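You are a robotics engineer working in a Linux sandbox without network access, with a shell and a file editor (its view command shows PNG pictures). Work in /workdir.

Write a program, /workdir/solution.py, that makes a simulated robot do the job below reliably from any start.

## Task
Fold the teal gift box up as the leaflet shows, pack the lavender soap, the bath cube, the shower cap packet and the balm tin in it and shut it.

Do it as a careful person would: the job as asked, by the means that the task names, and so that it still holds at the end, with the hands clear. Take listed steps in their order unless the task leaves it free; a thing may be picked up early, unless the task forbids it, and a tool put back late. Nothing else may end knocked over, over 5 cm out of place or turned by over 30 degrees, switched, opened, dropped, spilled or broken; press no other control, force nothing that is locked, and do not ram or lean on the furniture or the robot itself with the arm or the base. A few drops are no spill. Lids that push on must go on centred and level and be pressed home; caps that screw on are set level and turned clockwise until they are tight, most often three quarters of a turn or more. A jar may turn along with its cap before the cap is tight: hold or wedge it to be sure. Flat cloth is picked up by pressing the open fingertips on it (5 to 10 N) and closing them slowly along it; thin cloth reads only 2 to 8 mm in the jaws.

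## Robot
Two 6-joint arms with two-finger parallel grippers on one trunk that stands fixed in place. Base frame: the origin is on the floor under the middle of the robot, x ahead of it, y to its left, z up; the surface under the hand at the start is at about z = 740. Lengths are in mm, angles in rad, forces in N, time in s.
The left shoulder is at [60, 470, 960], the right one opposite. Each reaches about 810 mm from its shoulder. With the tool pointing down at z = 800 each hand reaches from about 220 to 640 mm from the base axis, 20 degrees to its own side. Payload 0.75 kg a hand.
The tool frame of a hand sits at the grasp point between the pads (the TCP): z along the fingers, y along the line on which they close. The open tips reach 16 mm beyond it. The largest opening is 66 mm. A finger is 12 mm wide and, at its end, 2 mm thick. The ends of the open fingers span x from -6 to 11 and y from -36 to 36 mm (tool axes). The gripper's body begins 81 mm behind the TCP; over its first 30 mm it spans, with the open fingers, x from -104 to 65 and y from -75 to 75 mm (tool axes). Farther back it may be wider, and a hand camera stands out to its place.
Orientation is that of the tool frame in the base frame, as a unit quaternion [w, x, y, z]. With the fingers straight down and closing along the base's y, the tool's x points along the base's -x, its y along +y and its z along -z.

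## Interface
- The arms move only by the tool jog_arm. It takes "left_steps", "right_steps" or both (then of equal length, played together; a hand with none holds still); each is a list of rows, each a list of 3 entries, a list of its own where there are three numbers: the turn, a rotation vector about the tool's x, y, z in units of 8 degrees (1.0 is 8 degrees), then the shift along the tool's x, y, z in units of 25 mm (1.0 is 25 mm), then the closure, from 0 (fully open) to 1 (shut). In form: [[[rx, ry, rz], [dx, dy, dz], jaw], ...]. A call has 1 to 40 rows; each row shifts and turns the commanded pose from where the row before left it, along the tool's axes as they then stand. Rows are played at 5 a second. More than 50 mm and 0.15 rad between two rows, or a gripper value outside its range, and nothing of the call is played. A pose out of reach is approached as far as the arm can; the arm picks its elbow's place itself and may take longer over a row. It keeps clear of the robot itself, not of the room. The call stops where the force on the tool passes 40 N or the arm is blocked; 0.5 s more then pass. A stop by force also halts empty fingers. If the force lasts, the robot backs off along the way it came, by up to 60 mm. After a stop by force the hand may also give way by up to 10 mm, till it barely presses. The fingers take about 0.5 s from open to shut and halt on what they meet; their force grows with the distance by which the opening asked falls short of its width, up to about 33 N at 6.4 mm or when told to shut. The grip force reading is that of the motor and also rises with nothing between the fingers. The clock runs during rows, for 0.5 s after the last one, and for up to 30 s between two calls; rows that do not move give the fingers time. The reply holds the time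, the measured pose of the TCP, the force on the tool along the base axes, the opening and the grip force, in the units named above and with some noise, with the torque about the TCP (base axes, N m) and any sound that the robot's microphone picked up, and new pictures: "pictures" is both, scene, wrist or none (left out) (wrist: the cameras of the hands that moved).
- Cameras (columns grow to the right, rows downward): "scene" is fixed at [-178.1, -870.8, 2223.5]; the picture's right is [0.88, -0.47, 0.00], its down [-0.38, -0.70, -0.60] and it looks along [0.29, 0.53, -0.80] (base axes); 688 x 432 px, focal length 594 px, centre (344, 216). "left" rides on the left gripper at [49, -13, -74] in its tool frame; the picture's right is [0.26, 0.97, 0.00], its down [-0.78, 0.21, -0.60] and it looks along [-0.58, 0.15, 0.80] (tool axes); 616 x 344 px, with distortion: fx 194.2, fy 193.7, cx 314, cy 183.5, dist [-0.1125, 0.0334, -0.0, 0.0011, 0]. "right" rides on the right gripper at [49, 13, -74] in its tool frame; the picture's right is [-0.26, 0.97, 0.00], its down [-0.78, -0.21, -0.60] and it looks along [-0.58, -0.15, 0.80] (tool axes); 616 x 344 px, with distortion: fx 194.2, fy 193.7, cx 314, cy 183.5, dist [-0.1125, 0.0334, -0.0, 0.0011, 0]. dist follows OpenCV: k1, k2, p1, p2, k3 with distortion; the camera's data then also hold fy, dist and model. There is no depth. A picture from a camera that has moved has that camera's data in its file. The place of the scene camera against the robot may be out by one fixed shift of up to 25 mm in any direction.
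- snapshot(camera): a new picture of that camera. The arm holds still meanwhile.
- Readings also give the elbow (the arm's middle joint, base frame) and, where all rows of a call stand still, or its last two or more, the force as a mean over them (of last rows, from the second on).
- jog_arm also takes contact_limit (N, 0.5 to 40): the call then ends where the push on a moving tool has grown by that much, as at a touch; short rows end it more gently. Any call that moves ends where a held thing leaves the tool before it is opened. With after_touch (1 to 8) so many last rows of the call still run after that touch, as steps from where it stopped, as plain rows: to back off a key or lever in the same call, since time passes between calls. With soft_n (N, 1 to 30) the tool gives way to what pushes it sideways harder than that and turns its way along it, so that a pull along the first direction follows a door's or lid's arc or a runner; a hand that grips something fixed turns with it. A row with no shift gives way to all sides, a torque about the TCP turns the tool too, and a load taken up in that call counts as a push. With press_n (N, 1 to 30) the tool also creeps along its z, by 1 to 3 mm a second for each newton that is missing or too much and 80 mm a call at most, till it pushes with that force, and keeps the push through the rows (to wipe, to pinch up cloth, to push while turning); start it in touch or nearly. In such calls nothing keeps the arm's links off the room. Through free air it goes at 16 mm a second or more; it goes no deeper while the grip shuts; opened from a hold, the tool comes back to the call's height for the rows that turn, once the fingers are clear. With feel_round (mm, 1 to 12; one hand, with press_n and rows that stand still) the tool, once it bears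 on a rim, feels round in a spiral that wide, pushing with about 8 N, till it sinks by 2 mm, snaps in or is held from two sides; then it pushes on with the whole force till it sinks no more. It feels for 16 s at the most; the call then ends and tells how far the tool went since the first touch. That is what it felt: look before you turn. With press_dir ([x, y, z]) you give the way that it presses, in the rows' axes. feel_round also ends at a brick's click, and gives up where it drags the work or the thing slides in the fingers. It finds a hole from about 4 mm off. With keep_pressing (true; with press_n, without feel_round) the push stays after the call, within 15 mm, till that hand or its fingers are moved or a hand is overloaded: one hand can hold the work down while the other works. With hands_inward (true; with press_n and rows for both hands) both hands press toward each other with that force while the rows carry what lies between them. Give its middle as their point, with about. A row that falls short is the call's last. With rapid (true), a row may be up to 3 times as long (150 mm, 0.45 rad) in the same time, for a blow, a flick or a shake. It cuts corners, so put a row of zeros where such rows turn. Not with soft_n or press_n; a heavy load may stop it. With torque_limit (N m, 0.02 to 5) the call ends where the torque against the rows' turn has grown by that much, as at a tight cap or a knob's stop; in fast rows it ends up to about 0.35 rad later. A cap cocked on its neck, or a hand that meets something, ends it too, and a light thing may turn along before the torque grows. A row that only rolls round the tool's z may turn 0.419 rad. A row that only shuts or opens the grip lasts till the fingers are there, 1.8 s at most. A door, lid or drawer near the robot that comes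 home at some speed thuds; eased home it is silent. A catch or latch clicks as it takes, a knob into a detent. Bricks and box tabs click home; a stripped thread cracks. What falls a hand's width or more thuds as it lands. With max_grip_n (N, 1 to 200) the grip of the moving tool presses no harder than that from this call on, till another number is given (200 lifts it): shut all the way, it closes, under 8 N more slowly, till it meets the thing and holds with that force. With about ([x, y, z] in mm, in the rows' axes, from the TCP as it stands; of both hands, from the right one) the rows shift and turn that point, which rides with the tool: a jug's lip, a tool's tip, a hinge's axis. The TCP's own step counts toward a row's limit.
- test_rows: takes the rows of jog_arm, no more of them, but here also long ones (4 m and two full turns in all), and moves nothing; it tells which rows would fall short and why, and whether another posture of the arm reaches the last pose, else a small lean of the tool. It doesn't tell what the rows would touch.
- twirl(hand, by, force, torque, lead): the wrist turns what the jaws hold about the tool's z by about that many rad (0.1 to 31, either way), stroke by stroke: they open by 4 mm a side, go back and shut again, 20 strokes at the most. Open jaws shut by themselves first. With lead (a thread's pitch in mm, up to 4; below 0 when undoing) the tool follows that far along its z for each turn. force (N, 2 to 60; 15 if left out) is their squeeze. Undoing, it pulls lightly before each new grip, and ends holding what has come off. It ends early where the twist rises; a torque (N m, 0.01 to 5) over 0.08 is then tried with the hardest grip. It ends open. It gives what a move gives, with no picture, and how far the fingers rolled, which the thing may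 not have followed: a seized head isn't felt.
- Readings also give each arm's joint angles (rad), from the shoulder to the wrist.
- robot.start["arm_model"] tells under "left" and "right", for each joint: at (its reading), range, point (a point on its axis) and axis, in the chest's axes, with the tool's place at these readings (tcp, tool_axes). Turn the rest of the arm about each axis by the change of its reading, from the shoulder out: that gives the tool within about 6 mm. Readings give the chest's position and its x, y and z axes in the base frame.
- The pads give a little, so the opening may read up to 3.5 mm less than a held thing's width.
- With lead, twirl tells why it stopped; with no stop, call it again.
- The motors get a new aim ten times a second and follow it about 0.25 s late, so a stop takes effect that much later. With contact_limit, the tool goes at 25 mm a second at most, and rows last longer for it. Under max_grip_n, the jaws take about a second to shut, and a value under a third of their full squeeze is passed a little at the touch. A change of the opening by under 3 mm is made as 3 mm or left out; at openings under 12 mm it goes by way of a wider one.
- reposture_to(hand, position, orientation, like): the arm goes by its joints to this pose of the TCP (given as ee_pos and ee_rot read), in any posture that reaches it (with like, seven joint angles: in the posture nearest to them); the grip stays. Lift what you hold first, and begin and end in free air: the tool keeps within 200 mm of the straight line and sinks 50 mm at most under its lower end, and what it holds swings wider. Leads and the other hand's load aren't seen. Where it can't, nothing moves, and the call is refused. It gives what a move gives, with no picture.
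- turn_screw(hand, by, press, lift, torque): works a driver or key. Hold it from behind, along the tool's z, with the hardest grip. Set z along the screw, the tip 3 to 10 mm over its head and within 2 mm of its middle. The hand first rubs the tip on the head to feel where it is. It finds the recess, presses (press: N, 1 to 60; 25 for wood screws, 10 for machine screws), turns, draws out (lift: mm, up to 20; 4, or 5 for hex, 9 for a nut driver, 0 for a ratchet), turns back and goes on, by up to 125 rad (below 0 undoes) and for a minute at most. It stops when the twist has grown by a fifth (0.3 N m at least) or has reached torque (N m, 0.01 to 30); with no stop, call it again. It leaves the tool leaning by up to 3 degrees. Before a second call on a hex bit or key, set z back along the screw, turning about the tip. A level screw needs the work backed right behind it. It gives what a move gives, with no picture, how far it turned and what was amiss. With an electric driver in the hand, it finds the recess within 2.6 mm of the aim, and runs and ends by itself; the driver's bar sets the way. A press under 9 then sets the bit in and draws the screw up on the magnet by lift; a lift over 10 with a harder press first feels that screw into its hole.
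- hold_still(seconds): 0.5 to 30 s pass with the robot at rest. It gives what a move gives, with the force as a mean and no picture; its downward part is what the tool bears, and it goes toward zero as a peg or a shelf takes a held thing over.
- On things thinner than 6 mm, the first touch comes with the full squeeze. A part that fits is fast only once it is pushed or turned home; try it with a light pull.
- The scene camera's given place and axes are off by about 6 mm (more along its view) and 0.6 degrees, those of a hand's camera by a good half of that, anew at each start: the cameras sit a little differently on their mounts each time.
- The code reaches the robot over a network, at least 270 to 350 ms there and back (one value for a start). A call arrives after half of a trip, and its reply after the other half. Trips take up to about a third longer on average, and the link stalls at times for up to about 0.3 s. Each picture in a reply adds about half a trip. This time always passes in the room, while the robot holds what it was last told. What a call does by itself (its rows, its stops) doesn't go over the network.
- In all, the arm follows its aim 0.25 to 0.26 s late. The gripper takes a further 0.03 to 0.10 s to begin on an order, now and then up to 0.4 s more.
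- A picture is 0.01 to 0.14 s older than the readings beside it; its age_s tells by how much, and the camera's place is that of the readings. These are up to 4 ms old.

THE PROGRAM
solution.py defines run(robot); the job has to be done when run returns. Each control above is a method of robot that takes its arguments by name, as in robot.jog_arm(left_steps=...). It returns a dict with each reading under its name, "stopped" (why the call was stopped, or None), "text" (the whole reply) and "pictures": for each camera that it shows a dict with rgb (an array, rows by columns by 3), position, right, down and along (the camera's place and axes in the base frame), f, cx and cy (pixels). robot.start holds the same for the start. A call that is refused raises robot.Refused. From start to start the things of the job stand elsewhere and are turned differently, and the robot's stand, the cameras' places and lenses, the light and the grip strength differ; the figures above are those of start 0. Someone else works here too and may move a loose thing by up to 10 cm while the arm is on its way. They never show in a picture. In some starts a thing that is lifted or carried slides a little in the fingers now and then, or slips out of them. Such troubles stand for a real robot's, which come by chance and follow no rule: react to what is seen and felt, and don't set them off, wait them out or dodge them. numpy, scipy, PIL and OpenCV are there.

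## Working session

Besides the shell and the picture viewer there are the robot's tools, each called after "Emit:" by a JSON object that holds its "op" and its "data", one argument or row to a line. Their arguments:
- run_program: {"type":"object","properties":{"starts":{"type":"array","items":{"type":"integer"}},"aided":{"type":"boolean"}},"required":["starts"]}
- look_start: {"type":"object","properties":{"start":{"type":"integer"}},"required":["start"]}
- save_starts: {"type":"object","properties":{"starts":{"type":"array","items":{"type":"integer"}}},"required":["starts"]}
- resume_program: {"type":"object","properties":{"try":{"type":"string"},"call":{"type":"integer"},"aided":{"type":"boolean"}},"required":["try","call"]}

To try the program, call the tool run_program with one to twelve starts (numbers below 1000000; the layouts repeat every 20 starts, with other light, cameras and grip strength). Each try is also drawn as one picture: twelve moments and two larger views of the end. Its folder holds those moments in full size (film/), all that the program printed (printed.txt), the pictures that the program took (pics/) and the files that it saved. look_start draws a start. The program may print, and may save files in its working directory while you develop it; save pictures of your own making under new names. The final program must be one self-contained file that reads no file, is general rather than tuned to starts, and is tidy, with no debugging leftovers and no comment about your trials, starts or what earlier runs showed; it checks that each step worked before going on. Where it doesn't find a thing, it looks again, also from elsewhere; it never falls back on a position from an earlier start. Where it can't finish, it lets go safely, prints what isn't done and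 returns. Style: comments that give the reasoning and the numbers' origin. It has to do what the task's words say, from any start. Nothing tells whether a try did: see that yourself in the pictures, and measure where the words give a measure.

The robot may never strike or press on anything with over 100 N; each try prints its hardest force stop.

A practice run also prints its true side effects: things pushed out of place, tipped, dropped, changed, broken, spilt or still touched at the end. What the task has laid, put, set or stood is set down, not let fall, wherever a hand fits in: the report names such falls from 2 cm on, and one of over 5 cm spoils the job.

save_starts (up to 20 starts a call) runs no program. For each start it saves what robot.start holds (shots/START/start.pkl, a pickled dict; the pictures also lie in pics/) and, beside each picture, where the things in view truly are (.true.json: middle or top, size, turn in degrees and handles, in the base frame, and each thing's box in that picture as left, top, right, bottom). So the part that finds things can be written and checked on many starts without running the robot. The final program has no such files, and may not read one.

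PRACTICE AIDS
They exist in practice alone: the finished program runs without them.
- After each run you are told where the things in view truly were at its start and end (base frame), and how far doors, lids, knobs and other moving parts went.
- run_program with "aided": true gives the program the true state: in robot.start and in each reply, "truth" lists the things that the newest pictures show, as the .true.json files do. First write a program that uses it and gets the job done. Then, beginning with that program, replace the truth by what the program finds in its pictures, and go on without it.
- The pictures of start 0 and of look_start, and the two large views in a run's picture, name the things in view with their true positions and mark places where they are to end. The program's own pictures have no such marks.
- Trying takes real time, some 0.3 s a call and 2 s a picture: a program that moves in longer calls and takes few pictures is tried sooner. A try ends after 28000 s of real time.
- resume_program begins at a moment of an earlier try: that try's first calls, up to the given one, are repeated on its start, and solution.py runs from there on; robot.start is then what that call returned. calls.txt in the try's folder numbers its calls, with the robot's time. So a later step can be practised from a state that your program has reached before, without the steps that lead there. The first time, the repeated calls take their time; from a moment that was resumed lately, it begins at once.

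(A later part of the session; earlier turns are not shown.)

```bash
cd /workdir && wc -l src/*.py && cat src/10_geom.py src/15_body.py src/20_motion.py
```

```text
  174 src/10_geom.py
   64 src/15_body.py
  193 src/20_motion.py
  128 src/30_box.py
  241 src/40_vision.py
   82 src/45_items.py
   85 src/50_calib.py
  202 src/60_eyes.py
  351 src/70_fold.py
   88 src/75_pack.py
  247 src/80_main.py
   11 src/90_run.py
 1866 total
from contextlib import suppress
from functools import partial
from itertools import product

import numpy as np
import cv2
from scipy.optimize import least_squares
from scipy.spatial.transform import Rotation

rad, deg = np.radians, np.degrees
HANDS = ('left', 'right')
TABLE_Z = 740.0


class Failed(Exception):
    """A step could not be done; the text says which."""


# --------------------------------------------------------------------------
# Rigid transforms (4 x 4, mm)
# --------------------------------------------------------------------------
def Rx(a):
    c, s = np.cos(a), np.sin(a)
    return np.array([[1, 0, 0], [0, c, -s], [0, s, c]])


def Ry(a):
    c, s = np.cos(a), np.sin(a)
    return np.array([[c, 0, s], [0, 1, 0], [-s, 0, c]])


def Rz(a):
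    c, s = np.cos(a), np.sin(a)
    return np.array([[c, -s, 0], [s, c, 0], [0, 0, 1]])


def rotm(v):
    return cv2.Rodrigues(np.asarray(v, float))[0]


def rotvec(R):
    return Rotation.from_matrix(R).as_rotvec()


def frame(R=None, p=(0, 0, 0)):
    T = np.eye(4)
    T[:3, 3] = p
    if R is not None:
        T[:3, :3] = R
    return T


def inv(T):
    return frame(T[:3, :3].T, -T[:3, :3].T @ T[:3, 3])


def apply(T, P):
    return np.asarray(P, float) @ T[:3, :3].T + T[:3, 3]


def twist(x):
    """Small motion from six numbers: turn (mrad), shift (mm)."""
    return frame(rotm(np.asarray(x[:3]) / 1000), x[3:6])


def untwist(T):
    return np.r_[rotvec(T[:3, :3]) * 1000, T[:3, 3]]


def shifted(T, d):
    return frame(T[:3, :3], T[:3, 3] + np.asarray(d, float))


def blend(A, B, u):
    R = A[:3, :3] @ rotm(rotvec(A[:3, :3].T @ B[:3, :3]) * u)
    return frame(R, A[:3, 3] + (B[:3, 3] - A[:3, 3]) * u)


def apart(A, B):
    """Distance (mm) and angle (rad) between two poses."""
    cos = (np.trace(A[:3, :3].T @ B[:3, :3]) - 1) / 2
    return np.linalg.norm(A[:3, 3] - B[:3, 3]), np.arccos(np.clip(cos, -1, 1))


def unit(v):
    v = np.asarray(v, float)
    return v / (np.linalg.norm(v, axis=-1, keepdims=True) + 1e-12)


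def wrap(a):
    return (a + np.pi) % (2 * np.pi) - np.pi


def yaw_of(T):
    return np.arctan2(T[1, 0], T[0, 0])


def on_table(x, y, yaw):
    return frame(Rz(yaw), (x, y, TABLE_Z))


# --------------------------------------------------------------------------
# Arm kinematics.  Lengths and ranges are those of robot.start["arm_model"],
# turned back to zero angles; the unused third joint is left out.
# --------------------------------------------------------------------------
UPPER_ARM = np.array([59.5, 0, 300.0])
FOREARM, WRIST_TO_TCP = 300.0, 199.8
Q_LOW = np.array([-3.054, -1.815, 0.035, -3.054, -1.832, -3.054])
Q_HIGH = np.array([3.054, 1.2217, 3.106, 3.054, 2.199, 3.054])
SHOULDER = {'left': np.array([60.0, 470, 960]), 'right': np.array([60.0, -470, 960])}
JOINT_SIGN = {'left': np.array([-1, 1, 1, -1, 1, -1]), 'right': np.ones(6)}
DOWN = np.diag([-1.0, 1, -1])


def chain(hand, q):
    """A point on each joint's axis, the axes, and the tool's pose."""
    R0 = Rz(q[0])
    R1 = R0 @ Ry(q[1])
    R2 = R1 @ Ry(q[2])
    R3 = R2 @ Rz(q[3])
    R4 = R3 @ Ry(q[4])
    R5 = R4 @ Rz(q[5])
    S = SHOULDER[hand]
    E = S + R1 @ UPPER_ARM
    W = E + R2[:, 2] * FOREARM
    axes = np.array([R0[:, 2], R0[:, 1], R0[:, 1], R2[:, 2], R3[:, 1], R4[:, 2]])
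    return np.array([S, S, E, W, W, W]), axes, frame(R5, W + R5[:, 2] * WRIST_TO_TCP)


def fk(hand, q):
    return chain(hand, q)[2]


def levers(hand, q):
    """Motion of the TCP (mm) per rad of each joint, 3 x 6."""
    points, axes, T = chain(hand, q)
    return np.cross(axes, T[:3, 3] - points).T


def ik(hand, T, near=None):
    """Elbow-up joint angles for a pose, with the wrist bent the usual way or nearest to `near`; None beyond reach."""
    W = T[:3, 3] - WRIST_TO_TCP * T[:3, 2] - SHOULDER[hand]
    r = np.hypot(W[0], W[1])
    upper, kink = np.hypot(UPPER_ARM[0], UPPER_ARM[2]), np.arctan2(UPPER_ARM[0], UPPER_ARM[2])
    cos = (r * r + W[2] ** 2 - upper ** 2 - FOREARM ** 2) / (2 * upper * FOREARM)
    if abs(cos) > 1:
        return None
    bend = np.arccos(cos)
    q0 = np.arctan2(W[1], W[0])
    q1 = np.arctan2(r, W[2]) - np.arctan2(FOREARM * np.sin(bend), upper + FOREARM * cos) - kink
    M = (Rz(q0) @ Ry(q1 + bend + kink)).T @ T[:3, :3]
    a, b, c = np.arctan2(M[1, 2], M[0, 2]), np.arccos(np.clip(M[2, 2], -1, 1)), np.arctan2(M[2, 1], -M[2, 0])
    if near is None:
        return np.array([q0, q1, bend + kink, a, b, c])
    wrists = [near[3:] + wrap(np.array(w) - near[3:]) for w in ([a, b, c], [a + np.pi, -b, c + np.pi])]
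    return np.r_[q0, q1, bend + kink, min(wrists, key=lambda w: np.abs(w - near[3:]).sum())]


def in_range(q, margin=0.0):
    return q is not None and bool(np.all(q >= Q_LOW + margin) and np.all(q <= Q_HIGH - margin))


def gravity_torque(hand, q):
    """Rough load on each joint (N m) from typical link masses (kg); it sets friction and sag."""
    points, axes, T = chain(hand, q)
    S, E, W = points[1:4]
    links = [(0.8, S + (E - S) * 0.7, 1), (0.32, E + (W - E) * 0.35, 2), (0.41, E + (W - E) * 0.83, 3),
             (0.12, W + T[:3, 2] * 45, 4), (0.85, W + T[:3, 2] * 105 - T[:3, 0] * 25, 5)]
    torque = np.zeros(6)
    for mass, centre, last in links:
        arm = (centre - points)[:last + 1]
        torque[:last + 1] += 9.81e-3 * mass * (arm[:, 0] * axes[:last + 1, 1] - arm[:, 1] * axes[:last + 1, 0])
    return torque



# --------------------------------------------------------------------------
# The gripper's shape, as blocks (x0, x1, y0, y1, z0, z1) in the tool frame.
# Sizes are the stated ones, filled in from pictures of one hand by the other.
# --------------------------------------------------------------------------
OPEN = 66.0
TIP = np.array([2.5, 0, 15.7])      # middle of the line between the fingertips
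TIP_HALF = 4.5                      # half the width of a fingertip
BODY = [(-18, 35, -75, 75, -110, -75),      # rail
        (35, 68, -35, 35, -100, -70),       # camera
        (-125, -30, -25, 25, -160, -100),   # bracket opposite the camera
        (-30, 30, -35, 35, -240, -110)]     # wrist
FINGER = [(-3, 8, 0, 4, 8, 15.7), (-8, 13, 0, 9, -5, 8), (-15, 20, 0, 16, -22, -5), (-27, 32, 0, 27, -75, -22)]
PLATFORM = np.array([(-400, 180, -680, 680, 770, 830)], float)      # the plate that the arms stand on


def gripper_blocks(width, fingers=True):
    blocks = list(BODY)
    for x0, x1, y0, y1, z0, z1 in FINGER if fingers else []:
        blocks += [(x0, x1, width / 2 + y0, width / 2 + y1, z0, z1), (x0, x1, -width / 2 - y1, -width / 2 - y0, z0, z1)]
    return np.array(blocks, float)


def block_points(blocks):
    grid = np.stack(np.meshgrid(*[(0, 0.5, 1)] * 3), -1).reshape(-1, 3)
    return (blocks[:, None, ::2] + grid * (blocks[:, None, 1::2] - blocks[:, None, ::2])).reshape(-1, 3)


def gap_to_blocks(points, blocks):
    """Least distance from points to blocks; below zero inside one."""
    d = np.maximum(blocks[:, ::2] - points[:, None], points[:, None] - blocks[:, 1::2])
    return (np.linalg.norm(np.maximum(d, 0), axis=2) + np.minimum(d.max(2), 0)).min()


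def clearance(T, width, obstacles):
    blocks = gripper_blocks(width)
    return min(gap_to_blocks(apply(inv(T), obstacles), blocks), gap_to_blocks(apply(T, block_points(blocks)), PLATFORM))


def gap_between_hands(A, width_a, B, width_b):
    a, b = gripper_blocks(width_a), gripper_blocks(width_b)
    return min(gap_to_blocks(apply(inv(B) @ A, block_points(a)), b), gap_to_blocks(apply(inv(A) @ B, block_points(b)), a))


def gap_to_forearm(A, hand, B):
    """From a gripper at A to the forearm, about 35 mm in radius, of the hand that is at B."""
    elbow, wrist = chain(hand, ik(hand, B))[0][2:4]
    return gap_to_blocks(apply(inv(A), np.linspace(elbow, wrist, 8)), np.array(BODY, float)) - 35


def tool_axes(fingers, camera_side):
    """Orientation with the fingers along one direction and the hand's camera toward another."""
    z = unit(fingers)
    x = unit(np.asarray(camera_side, float) - z * (z @ camera_side))
    return np.array([x, np.cross(z, x), z]).T


def tips_at(R, point, toward=(0, 0, 0), width=0.0):
    """Pose that has the fingertips' lower corners around `point`.

    With `toward`, one fingertip is at the point and the other lies `width` off on that side."""
    side = np.sign(R[:, 1] @ toward) * width / 2
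    return frame(R, np.asarray(point, float) + R[:, 1] * side - R @ TIP + (0, 0, TIP_HALF * abs(R[2, 0])))


# --------------------------------------------------------------------------
# Motion.  All poses here are true ones: the readings plus the errors that
# the calibration finds.
# --------------------------------------------------------------------------
STIFFNESS = np.array([43.0, 265, 227, 10, 37, 10])     # N m / rad of the joints
ROW_TIME = 0.2
USUAL_WRIST = np.array([0, 0, 0, 0, 1.2, 0])
NO_LOAD = np.zeros(6)


class Stopped(Failed):
    """The robot cut a move short."""


class Arm:
    def __init__(self, name, reply):
        self.name = name
        self.side = np.sign(SHOULDER[name][1])
        self.offset = np.zeros(6)       # true minus read joint angles
        self.base = np.eye(4)           # slight tilt and shift of the whole arm
        self.mount = np.eye(4)          # true camera against the camera as given
        self.trim = np.zeros(6)         # learnt rest error of the joints
        self.read(reply)
        self.goal, self.opening, self.load = self.pose, OPEN, NO_LOAD       # what the hand is meant to do
        self.forget_aim()

    def forget_aim(self):
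        """After a stop the motors' aim is only known to lie near the readings."""
        self.aim, self.aim_known = self.q.copy(), False

    def read(self, reply):
        coarse = np.array(reply[self.name + '_joint angles'])[[0, 1, 3, 4, 5, 6]] * JOINT_SIGN[self.name]
        # The position is given more finely than the angles, so it corrects them.
        J = levers(self.name, coarse)
        miss = np.array(reply[self.name + '_ee_pos']) - fk(self.name, coarse)[:3, 3]
        self.q = coarse + J.T @ np.linalg.solve(J @ J.T + 1e4 * np.eye(3), miss)
        self.width = reply[self.name + '_width']
        self.felt = np.array(reply[self.name + '_ft_force'])

    @property
    def pose(self):
        return self.base @ fk(self.name, self.q + self.offset)

    def joints(self, T, near=None):
        """Joint readings at which the tool truly has pose T."""
        q = ik(self.name, inv(self.base) @ T, (self.q if near is None else near) + self.offset)
        return None if q is None else q - self.offset

    def aim_for(self, q, way, load):
        """The aim that brings the soft joints to q, moving in direction `way` (-1..1 each), under a load.

        Sag and dead band (mrad) were fitted to the rest errors after free moves."""
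        g = gravity_torque(self.name, q)
        sag = np.array([0, 2.7 * g[1] + 1, 4, 8.5 * g[3], 4 * g[4], 0]) / 1000
        band = np.array([2.5, 6.5 + 1.5 * abs(g[1]), 7.5, 3.3, 5.2, 5]) / 1000
        points, axes, T = chain(self.name, q + self.offset)
        torque = np.cross(axes, T[:3, 3] - points) @ load[:3] + axes @ load[3:]
        return np.clip(q - sag - self.trim + way * band + torque / 1000 / STIFFNESS, Q_LOW + 0.003, Q_HIGH - 0.003)


class Path:
    """Way points for one hand; a step is (pose, opening, load), and one step makes one row."""

    def __init__(self, arm):
        self.arm = arm
        self.steps = []
        self.end = (arm.goal, arm.opening, arm.load)

    def to(self, T=None, speed=60.0, opening=None, push=None, at=None, rows=None):
        """Straight on to T, at `speed` mm/s (a rad of turn counts as 200 mm).

        `push` is the force (N) that the hand is to put on the work by then, at the point `at`."""
        A, opening0, load0 = self.end
        T = A if T is None else T
        opening = opening0 if opening is None else opening
        load = load0
        if push is not None:
            lever = T[:3, :3] @ TIP if at is None else at - T[:3, 3]
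            load = np.r_[np.zeros(3) + push, np.cross(lever, np.zeros(3) + push)]
        length, angle = apart(A, T)
        n = rows or max(1, int(np.ceil(max(length, 200 * angle) / (speed * ROW_TIME))))
        for u in np.arange(1, n + 1) / n:
            self.steps.append((blend(A, T, u), opening0 + (opening - opening0) * u, load0 + (load - load0) * u))
        self.end = self.steps[-1]
        return self

    def by(self, shift, speed=60.0, **more):
        return self.to(shifted(self.end[0], shift), speed, **more)

    def through(self, poses, speed):
        for T in poses:
            self.to(T, speed)
        return self

    def wait(self, rows):
        return self.to(rows=rows)

    def swing(self, T, opening=None, speed=170.0):
        """On to T along a line that is straight in the joints, for long moves in free air."""
        arm = self.arm
        q0, q1 = ik(arm.name, self.end[0], arm.q), ik(arm.name, T)
        if q1 is None:
            raise Failed('the %s hand cannot reach %s' % (arm.name, T[:3, 3].round()))
        n = int(np.abs((q1 - q0) * [550, 550, 400, 200, 200, 150]).max() / (speed * ROW_TIME)) + 1
        for u in np.arange(1, n + 1) / n:
            self.to(fk(arm.name, q0 + (q1 - q0) * u), opening=opening, push=0, rows=1)
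        return self


class Rig:
    def __init__(self, robot):
        self.robot = robot
        self.reply = robot.start
        self.heard = ''
        self.arms = {h: Arm(h, robot.start) for h in HANDS}

    def take(self, reply):
        self.reply = reply
        self.heard += str(reply.get('heard', ''))
        for arm in self.arms.values():
            arm.read(reply)

    def wait(self, seconds):
        self.take(self.robot.hold_still(seconds=seconds))

    def regain_aim(self, arm):
        """Rows count from the motors' aim; one absolute move, in free air, makes it known."""
        T = fk(arm.name, arm.aim)
        x, y, z, w = Rotation.from_matrix(T[:3, :3]).as_quat()
        like = np.insert(arm.aim * JOINT_SIGN[arm.name], 2, 0.0)
        self.take(self.robot.reposture_to(hand=arm.name, position=T[:3, 3].tolist(), orientation=[w, x, y, z],
                                          like=like.tolist()))
        arm.aim_known = True

    def aims(self, path, rows):
        """Joint aims and openings for a path, drawn out to `rows` rows."""
        arm = path.arm
        steps = path.steps + [path.end] * (rows - len(path.steps))
        q, way, out = arm.q, np.zeros(6), []
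        for T, opening, load in steps:
            new = arm.joints(T, q)
            if not in_range(new):
                raise Failed('the %s hand cannot reach %s' % (arm.name, T[:3, 3].round()))
            way = np.clip(way + (new - q) / 0.002, -1, 1)
            q = new
            out.append((arm.aim_for(q, way, load), opening))
        # Two rows let the joints arrive; the last takes the friction lead off, so they do not creep on.
        return out + [out[-1]] * 2 + [(arm.aim_for(q, 0, load), opening)], q, way

    def play(self, *paths, learn=False, **options):
        """Play paths of one or both hands together."""
        rows = max(len(p.steps) for p in paths)
        plans = [self.aims(p, rows) for p in paths]
        table = []      # per row, the row of each hand
        last = [p.arm.aim for p in paths]
        for k in range(rows + 3):
            new = [plan[0][k] for plan in plans]
            moves = [apart(fk(p.arm.name, a), fk(p.arm.name, b)) for p, a, (b, _) in zip(paths, last, new)]
            parts = int(max(max(d / 45, a / 0.135) for d, a in moves)) + 1     # limits of one row
            for i in range(parts):
                line = []
                for p, a, (b, opening) in zip(paths, last, new):
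                    D = inv(fk(p.arm.name, a + (b - a) * i / parts)) @ fk(p.arm.name, a + (b - a) * (i + 1) / parts)
                    line.append([(deg(rotvec(D[:3, :3])) / 8).tolist(), (D[:3, 3] / 25).tolist(),
                                 float(np.clip(1 - opening / OPEN, 0, 1))])
                table.append(line)
            last = [b for b, _ in new]
        for part in np.array_split(np.arange(len(table)), (len(table) + 39) // 40):
            steps = {p.arm.name + '_steps': [table[k][i] for k in part] for i, p in enumerate(paths)}
            self.take(self.robot.jog_arm(**steps, **options))
            if self.reply['stopped'] or any('out of reach' in key for key in self.reply):
                for p in paths:
                    p.arm.goal, p.arm.opening, p.arm.load = p.arm.pose, p.arm.width, NO_LOAD
                # A stop sets the aim of the resting hand to its readings, too.
                for arm in self.arms.values() if self.reply['stopped'] else [p.arm for p in paths]:
                    arm.forget_aim()
                raise Stopped('a move was cut short: %s' % (self.reply['stopped'] or 'out of reach'))
        for p, (aims, q, way) in zip(paths, plans):
            arm = p.arm
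            arm.aim = aims[-1][0]
            arm.goal, arm.opening, arm.load = p.end
            if learn:
                arm.trim = np.clip(arm.trim + 0.2 * np.clip(arm.q - q, -0.01, 0.01) * (np.abs(way) > 0.99), -0.012, 0.012)

    def settle(self, *arms, within=1.2, tries=4):
        """Nudge hands that stand in free air until the readings are on the goal."""
        for _ in range(tries):
            off = [a for a in arms if apart(a.pose, a.goal)[0] > within]
            if not off:
                break
            self.play(*[Path(a).wait(1) for a in off], learn=True)
```

```bash
cd /workdir && cat src/30_box.py src/40_vision.py
```

```text
# --------------------------------------------------------------------------
# The box, as rigid panels on hinges.  Box frame: origin on the table under
# the middle of the floor, +y toward the lid.  Outlines (mm) were measured on
# the flat blank; names end in + or - for the side in x.
# --------------------------------------------------------------------------
CARD = 1.9


def _panels():
    def both(half):
        return half + [(-x, y) for x, y in half[::-1]]

    # name: (parent, point on the hinge, axis about which it folds up, outline)
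    table = {
        'floor': (None, (0, 0), (1, 0), both([(96, -79.5), (96, 79.5)])),
        'front': ('floor', (0, -79.5), (-1, 0), both([(95.5, -131.5), (95.5, -79.5)])),
        'top': ('front', (0, -131.5), (-1, 0), both([(94, -136.5), (94, -131.5)])),
        'inner': ('top', (0, -136.5), (-1, 0), both([(91, -187.5), (93.7, -136.5)])),
        'back': ('floor', (0, 79.5), (1, 0), both([(95.5, 79.5), (95.5, 131.5)])),
        'lid': ('back', (0, 131.5), (1, 0), both([(93, 131.5), (93, 283.6)])),
        'flap': ('lid', (0, 283.6), (1, 0), both([(88.2, 283.6), (76.6, 328)])),
    }
    for s, tag in ((1, '+'), (-1, '-')):
        def mirrored(points):
            return [(s * x, y) for x, y in points][::s]

        table['side' + tag] = ('floor', (96 * s, 0), (0, -s), mirrored([(96, -77), (148, -77), (148, 77), (96, 77)]))
        table['ear_f' + tag] = ('side' + tag, (122 * s, -77), (-1, 0), mirrored(
            [(98, -137.8), (136.6, -137.8), (146.6, -117.6), (146.6, -77), (98, -77)]))
        table['ear_b' + tag] = ('side' + tag, (122 * s, 77), (1, 0), mirrored(
            [(98, 77), (146.6, 77), (146.6, 113.7), (136.6, 133.8), (98, 133.8)]))
        table['wing' + tag] = ('lid', (93 * s, 208), (0, -s), mirrored(
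            [(93, 135.6), (108.2, 141.2), (123, 157.8), (137.5, 184.8), (137.5, 261.1), (93, 278.8)]))
    return {name: (parent, np.r_[point, CARD / 2], np.r_[axis, 0.0], np.array(outline, float))
            for name, (parent, point, axis, outline) in table.items()}


PANELS = _panels()
NAMES = list(PANELS)
CREASES = NAMES[1:]


class Box:
    """Pose of the floor and the angle (degrees) of each crease."""

    def __init__(self, pose, angles=None):
        self.pose = pose
        self.angles = dict.fromkeys(CREASES, 0.0)
        self.angles.update(angles or {})

    def but(self, changes=None, pose=None):
        return Box(self.pose if pose is None else pose, {**self.angles, **(changes or {})})

    def frames(self):
        """For each panel, the transform from its place in the flat blank to the base frame."""
        out = {'floor': self.pose}
        for name in CREASES:
            parent, point, axis, _ = PANELS[name]
            R = rotm(axis * rad(self.angles[name]))
            out[name] = out[parent] @ frame(R, point - R @ point)
        return out


RIM_STEP = 6.0


def _edge_samples():
    """Points along the panels' rims: panel, point, outward direction, and whether it is a hinge."""
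    rows = []
    hinges = [(NAMES.index(n), NAMES.index(PANELS[n][0]), PANELS[n][1][:2], PANELS[n][2][:2]) for n in CREASES]
    for i, name in enumerate(NAMES):
        outline = PANELS[name][3]
        for a, b in zip(outline, np.roll(outline, -1, 0)):
            length = np.linalg.norm(b - a)
            if length < 8:
                continue
            d = (b - a) / length
            mate = -1
            for child, parent, point, axis in hinges:
                if i in (child, parent) and abs(d @ axis) > 0.999 and abs((a - point) @ [-d[1], d[0]]) < 0.1:
                    mate = child + parent - i
            for u in np.linspace(3, length - 3, int(length / RIM_STEP) + 1):
                p = a + d * u
                tab = name == 'inner' and p[1] < -187 and 36 < abs(p[0]) < 72
                rows.append((i, p[0], p[1] - 2 * tab, d[1], -d[0], mate))
    rows = np.array(rows)
    zero = np.zeros((len(rows), 1))
    return rows[:, 0].astype(int), np.hstack([rows[:, 1:3], zero + CARD / 2]), np.hstack([rows[:, 3:5], zero]), \
        rows[:, 5].astype(int)


RIM_PANEL, RIM_POINT, RIM_OUT, RIM_MATE = _edge_samples()
# Outlines in six pieces an edge, since the hands' lenses bend straight lines.
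OUTLINE_PANEL = np.concatenate([[i] * 6 * len(PANELS[n][3]) for i, n in enumerate(NAMES)])
OUTLINE_POINT = np.array([np.r_[a + (b - a) * k / 6, CARD / 2] for *_, outline in PANELS.values()
                          for a, b in zip(outline, np.roll(outline, -1, 0)) for k in range(6)])


def carried(frames, panels, points):
    """Where points of the flat blank are, given the panel of each."""
    F = np.array([frames[n] for n in NAMES])[panels]
    return np.einsum('nij,nj->ni', F[:, :3, :3], points) + F[:, :3, 3]


def carried_by(name):
    """A panel and all that hang on it."""
    return [name] + [n for child in CREASES if PANELS[child][0] == name for n in carried_by(child)]


RIM_MOVED = {name: np.isin(RIM_PANEL, [NAMES.index(n) for n in carried_by(name)]) for name in NAMES}


def panel_hits(frames, origin, rays):
    """Distance along each ray to each panel (inf where it misses), rays x panels."""
    out = np.full((len(rays), len(NAMES)), np.inf)
    for i, name in enumerate(NAMES):
        back = inv(frames[name])
        o, d = apply(back, origin), rays @ back[:3, :3].T
        t = (CARD / 2 - o[2]) / np.where(np.abs(d[:, 2]) < 1e-9, 1e-9, d[:, 2])
        p = o[:2] + t[:, None] * d[:, :2]
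        outline = PANELS[name][3]
        edge = np.roll(outline, -1, 0) - outline
        normal = np.c_[edge[:, 1], -edge[:, 0]]
        inside = np.all(p @ normal.T <= (outline * normal).sum(1), 1) & (t > 0)
        out[inside, i] = t[inside]
    return out


# --------------------------------------------------------------------------
# Pictures
# --------------------------------------------------------------------------
class View:
    """One picture with its camera; `pose` is the camera's (x right, y down, z along)."""

    def __init__(self, name, data):
        self.name = name
        self.rgb = data['rgb']
        self.f = np.array([data['f'], data.get('fy', data['f'])])
        self.centre = np.array([data['cx'], data['cy']]) - 0.5     # pixel middles are whole numbers
        self.dist = np.array(data.get('dist', np.zeros(5)), float)
        U, _, V = np.linalg.svd(np.array([data['right'], data['down'], data['along']]).T)
        self.given = self.pose = frame(U @ V, data['position'])
        image = self.rgb.astype(np.float32)
        self.red = image[..., 0].copy()
        image = cv2.GaussianBlur(image, (0, 0), 0.7)
        self.hsv = cv2.cvtColor(image, cv2.COLOR_RGB2HSV)
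        r, g, b = cv2.split(image)
        teal = (g - r > 0.25 * g + 5) & (b > 0.6 * g) & (b < 1.45 * g)
        dark = (np.maximum(np.maximum(r, g), b) < 70) & ~teal       # the robot
        self.teal, self.dark = teal.astype(np.float32), dark.astype(np.float32)
        self.light = 1 - self.teal - self.dark
        # The card's cut edges are tan: thin lines of red within the teal.
        disc = cv2.getStructuringElement(cv2.MORPH_ELLIPSE, (9, 9))
        within = cv2.erode(cv2.morphologyEx(self.teal, cv2.MORPH_CLOSE, disc), np.ones((3, 3)))
        self.tan = cv2.GaussianBlur(cv2.morphologyEx(r, cv2.MORPH_TOPHAT, disc) * within, (0, 0), 0.8)

    def project(self, P, pose=None):
        """Pixels of points, and which of them are in the picture."""
        X = apply(inv(self.pose if pose is None else pose), P)
        z = np.maximum(X[..., 2], 1e-3)
        x, y = X[..., 0] / z, X[..., 1] / z
        r2 = np.minimum(x * x + y * y, 9)
        k1, k2, p1, p2, k3 = self.dist
        gain = 1 + r2 * (k1 + r2 * (k2 + r2 * k3))
        gain = gain + 2 * np.clip(p1 * y + p2 * x, -0.1, 0.1)
        uv = np.stack([x * gain + p2 * r2, y * gain + p1 * r2], -1) * self.f + self.centre
        size = np.array(self.rgb.shape[1::-1])
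        return np.clip(uv, -1e4, 1e4), (X[..., 2] > 10) & np.all((uv > 1) & (uv < size - 2), -1)

    def ray(self, uv):
        flat = cv2.undistortPoints(np.array([[(uv - self.centre) / self.f]]), np.eye(3), self.dist)[0, 0]
        return self.pose[:3, :3] @ unit(np.r_[flat, 1])

    def sample(self, image, uv, outside=0.0):
        uv = uv.astype(np.float32)
        if uv.ndim == 2:
            return self.sample(image, uv[:, None], outside)[:, 0]
        return cv2.remap(image, uv[..., 0], uv[..., 1], cv2.INTER_LINEAR, borderValue=outside)

    def covers(self, frames):
        """Teal less light pixels within the box's outline: greatest where the outline is right."""
        uv, seen = self.project(carried(frames, OUTLINE_PANEL, OUTLINE_POINT))
        mask = np.zeros(self.teal.shape, np.uint8)
        for i in np.unique(OUTLINE_PANEL[seen]):
            cv2.fillPoly(mask, [np.int32(uv[OUTLINE_PANEL == i] * 8)], 1, shift=3)
        return (cv2.mean(self.teal, mask)[0] - cv2.mean(self.light, mask)[0]) * cv2.countNonZero(mask)


class Rims:
    """The rim points of a box that a view should show: on its outline, or as a cut edge before other card."""

    def __init__(self, view, frames, pose=None, among=slice(None)):
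        pose = view.pose if pose is None else pose
        eye, panel, local = pose[:3, 3], RIM_PANEL[among], RIM_POINT[among]
        P = carried(frames, panel, local)
        out, face = carried(frames, panel, local + RIM_OUT[among]) - P, carried(frames, panel, local + (0, 0, 1)) - P
        along = np.cross(face, out)
        depth = np.linalg.norm(P - eye, axis=1)
        pixel = (depth / view.f[0])[:, None]
        # `away` is across the line of sight and off the panel; the outer of the card's two faces makes the outline.
        away = unit(np.cross(along, P - eye))
        away *= np.where((away * out).sum(1) < 0, -1, 1)[:, None]
        lift = np.sign((face * away).sum(1))[:, None] * CARD / 2
        n, i = len(P), np.arange(len(P))
        hits = panel_hits(frames, eye, unit(np.vstack([P + face * lift + away * d * pixel for d in (2.5, -1.5)]) - eye))
        hits[n + i, panel] = np.inf
        outline, hidden = np.isinf(hits[:n].min(1)), hits[n:].min(1) < depth - 4
        cut = ~outline & (RIM_MATE[among] < 0) & (hits[:n].min(1) > depth + 8) & \
            ((out * (eye - P)).sum(1) / depth * CARD > 0.8 * pixel[:, 0])
        lift[cut] = 0
        P = P + face * lift
        uv, seen = view.project(P, pose)
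        keep = seen & ~hidden & (outline | cut)
        self.view, self.panel, self.cut = view, panel[keep], cut[keep]
        self.local, self.uv = (local + lift * (0, 0, 1))[keep], uv[keep]
        self.tangent = view.project((P + along * 0.5)[keep], pose)[0] - self.uv
        n = unit(self.tangent[:, ::-1] * (1, -1))
        self.normal = n * np.sign(((view.project((P + away * 0.5)[keep], pose)[0] - self.uv) * n).sum(1))[:, None]

    def across(self, image, steps, outside=0.0, aside=0.0):
        """The image along each point's normal."""
        line = (self.uv + aside * unit(self.tangent))[:, None] + steps[None, :, None] * self.normal[:, None]
        return self.view.sample(image, line, outside) if len(line) else np.zeros(line.shape[:2])

    def on_cuts(self):
        """Pixels of tan line that lie under the model's cut edges."""
        tan = np.clip(self.across(self.view.tan, np.arange(-1.0, 2)).mean(1) / 30 - 0.25, 0, 1)
        return (tan * self.cut * np.linalg.norm(self.tangent, axis=1)).sum() * 2 * RIM_STEP

    def search(self, reach):
        """Look along each normal for the step from teal to a light background, or for the tan line."""
        view = self.view
        s = np.arange(-reach - 3, reach + 3.01, 0.5)
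        red = self.across(view.red, s, np.nan)
        step = np.nan_to_num(red[:, 8:-4] - red[:, 4:-8])
        fits = (self.across(view.teal, s[:-12]) > 0.5) & (self.across(view.light, s[12:]) > 0.5) & (step > 25)
        s = s[6:-6]
        line = np.mean([self.across(view.tan, s, aside=d) for d in (-2, 0, 2)], 0)
        strength = np.where(self.cut[:, None], line, step)
        fits = np.where(self.cut[:, None], line > 12, fits)
        k = np.argmax(strength * fits * np.exp(-0.5 * (s / reach) ** 2), 1)
        i = np.arange(len(k))
        self.good = fits[i, k] & (k > 0) & (k < len(s) - 1)
        k = np.clip(k, 1, len(s) - 2)
        a, b, c = strength[i, k - 1], strength[i, k], strength[i, k + 1]
        # Blur draws a step 0.2 px into the darker card.
        d = s[k] + 0.5 * np.clip(0.5 * (a - c) / np.minimum(a - 2 * b + c, -1e-6), -1, 1) + 0.2 * ~self.cut
        self.found = self.uv + d[:, None] * self.normal
        return self

    def misses(self, frames, pose=None):
        """Pixels by which the model's rims lie outside those found."""
        g = self.good
        return ((self.view.project(carried(frames, self.panel[g], self.local[g]), pose)[0] - self.found[g]) * self.normal[g]).sum(1)


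def locate_camera(view, box, reaches):
    """Camera pose that lays the box's rims on the picture, and its weight matrix: None if too few of the rims agree."""
    pose, frames = view.pose, box.frames()
    loose = np.array([100, 100, 100, 20, 20, 20.0])     # mrad, mm: only there to keep poor views solvable
    for reach in reaches:
        rims = Rims(view, frames, pose).search(reach)
        if rims.good.sum() < 25:
            return pose, None
        fit = least_squares(lambda x: np.r_[rims.misses(frames, pose @ twist(x)), x / loose * reach / 10],
                            np.zeros(6), loss='cauchy', f_scale=reach / 6, x_scale=loose, max_nfev=12)
        pose = pose @ twist(fit.x)
    agree = (np.abs(fit.fun[:-6]) < 0.7).sum()
    return pose, fit.jac[:-6].T @ fit.jac[:-6] if agree > max(60, len(rims.uv) / 2) else None


def find_blank(views, near=None, cell=4.0):
    """Rough pose of the flat blank: its outline is tried against the teal on the table.

    One close view shows too little to tell the blank's ends apart, so it is only searched `near` a known pose."""
    xs, ys = np.arange(-100, 1000, cell), np.arange(-800, 800, cell)
    grid = np.stack([*np.meshgrid(xs, ys), np.full((len(ys), len(xs)), TABLE_Z)], -1)
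    vote = np.zeros(grid.shape[:2], np.float32)
    for view in views:
        uv, seen = view.project(grid)
        vote += seen * view.sample(view.teal - view.light, uv) * (1.0 if view.name == 'scene' else 0.3)
    half, best = int(370 / cell), (-np.inf,)
    vote = cv2.copyMakeBorder(vote, half, half, half, half, cv2.BORDER_CONSTANT, value=0)
    within = None if near is None else np.uint8(np.linalg.norm(grid - near[:3, 3], axis=2) < 70)
    for yaw in rad(np.arange(0, 360, 3.0)) if near is None else yaw_of(near) + rad(np.arange(-14, 15, 2.0)):
        shape = np.zeros((2 * half + 1,) * 2, np.uint8)
        for *_, outline in PANELS.values():
            cv2.fillConvexPoly(shape, np.int32(np.round(outline @ Rz(yaw)[:2, :2].T / cell + half)), 1)
        shape = 2.0 * shape - cv2.dilate(shape, np.ones((13, 13)))      # -1 in a band around it
        _, score, _, (i, j) = cv2.minMaxLoc(cv2.matchTemplate(vote, shape.astype(np.float32), cv2.TM_CCORR), within)
        best = max(best, (score, xs[i], ys[j], yaw))
    return on_table(*best[1:])


PLACE = {'x': frame(None, (1, 0, 0)), 'y': frame(None, (0, 1, 0))}


def scan_creases(views, box, loose):
    """Each doubtful crease in turn is set to the angle that best explains the pictures."""
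    for sweep in range(2 if len(loose) > 1 else 1):
        for name, (low, likely, high) in loose.items():
            def merit(angle):
                frames = box.but({name: angle}).frames()
                seen = sum(v.covers(frames) + (v.name != 'scene' and 4 * Rims(v, frames, among=RIM_MOVED[name]).on_cuts())
                           for v in views)
                return seen - 60 * np.log(1 + ((angle - likely) / (3 + (high - low) / 25)) ** 2)

            box = box.but({name: max(np.linspace(low, high, int((high - low) / 2) + 3), key=merit)})
    return box


def scan_place(views, box, step):
    """Slide and turn the box for as long as its outline covers the teal better."""
    def merit(T):
        return sum(v.covers(box.but(pose=T).frames()) * (10 if v.name == 'scene' else 1) for v in views)

    pose = box.pose
    while step > 2:
        moves = [frame(Rz(a * step / 200), (x * step, y * step, 0)) for x, y, a in np.vstack([np.zeros(3), np.eye(3), -np.eye(3)])]
        best = int(np.argmax([merit(pose @ M) for M in moves]))
        pose, step = pose @ moves[best], step if best else step / 2
    return box.but(pose=pose)


def fit_box(views, box, loose, reaches):
    """Lay the box's rims on the edges in the pictures; each camera may give by what the calibration leaves."""
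    names = list(loose)
    spread = np.r_[10, 10, 50, [min((high - low) / 4, 4) for low, _, high in loose.values()],
                   np.tile([1.0, 1, 1, 0.3, 0.3, 0.3], len(views))]

    def varied(x):
        return box.but({n: box.angles[n] + d for n, d in zip(names, x[3:])}, box.pose @ frame(Rz(x[2] / 1000), (x[0], x[1], 0)))

    def cameras(x):
        return [v.pose @ twist(d) for v, d in zip(views, x[3 + len(names):].reshape(-1, 6))]

    x = np.zeros(len(spread))
    for reach in reaches:
        rims = [Rims(v, varied(x).frames(), T).search(reach if v.name != 'scene' else 2.5) for v, T in zip(views, cameras(x))]

        def errors(x):
            frames = varied(x).frames()
            return np.concatenate([r.misses(frames, T) for r, T in zip(rims, cameras(x))] + [x / spread * reach / 6])

        x = least_squares(errors, x, loss='cauchy', f_scale=reach / 4, x_scale=spread, max_nfev=6).x
    return varied(x)


def track_box(views, box, loose):
    """`loose` gives the least, the likely and the greatest angle of each crease that may have moved."""
    box = box.but({name: likely for name, (_, likely, _) in loose.items()})
    box = scan_creases(views, scan_place(views, box, 8), {n: loose[n] for n in CREASES if n in loose})
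    return fit_box(views, box, loose, (8, 4, 3))


def telling(view, box, what, pose=None):
    """How firmly a view pins down a crease or the box's place: rim points, weighed by how far a degree or mm moves them.

    In a picture that was taken, only points that lie on an edge count; from another `pose`, all that the fingers leave free."""
    if what in PLACE:
        rims, nudged = Rims(view, box.frames(), pose), box.but(pose=box.pose @ PLACE[what])
    else:
        rims, nudged = Rims(view, box.frames(), pose, RIM_MOVED[what]), box.but({what: box.angles[what] + 1})
    shift = ((view.project(carried(nudged.frames(), rims.panel, rims.local), pose)[0] - rims.uv) * rims.normal).sum(1)
    weight = np.minimum(shift ** 2, 0.5) * np.where(rims.cut, 0.3, 1)       # tan lines are often broken or unlit
    if pose is None:
        return weight @ (rims.search(3).good & (np.linalg.norm(rims.found - rims.uv, axis=1) < 1.5))
    return weight @ (rims.across(view.dark, np.arange(-8.0, 9, 8)).max(1, initial=0) < 0.5)
```

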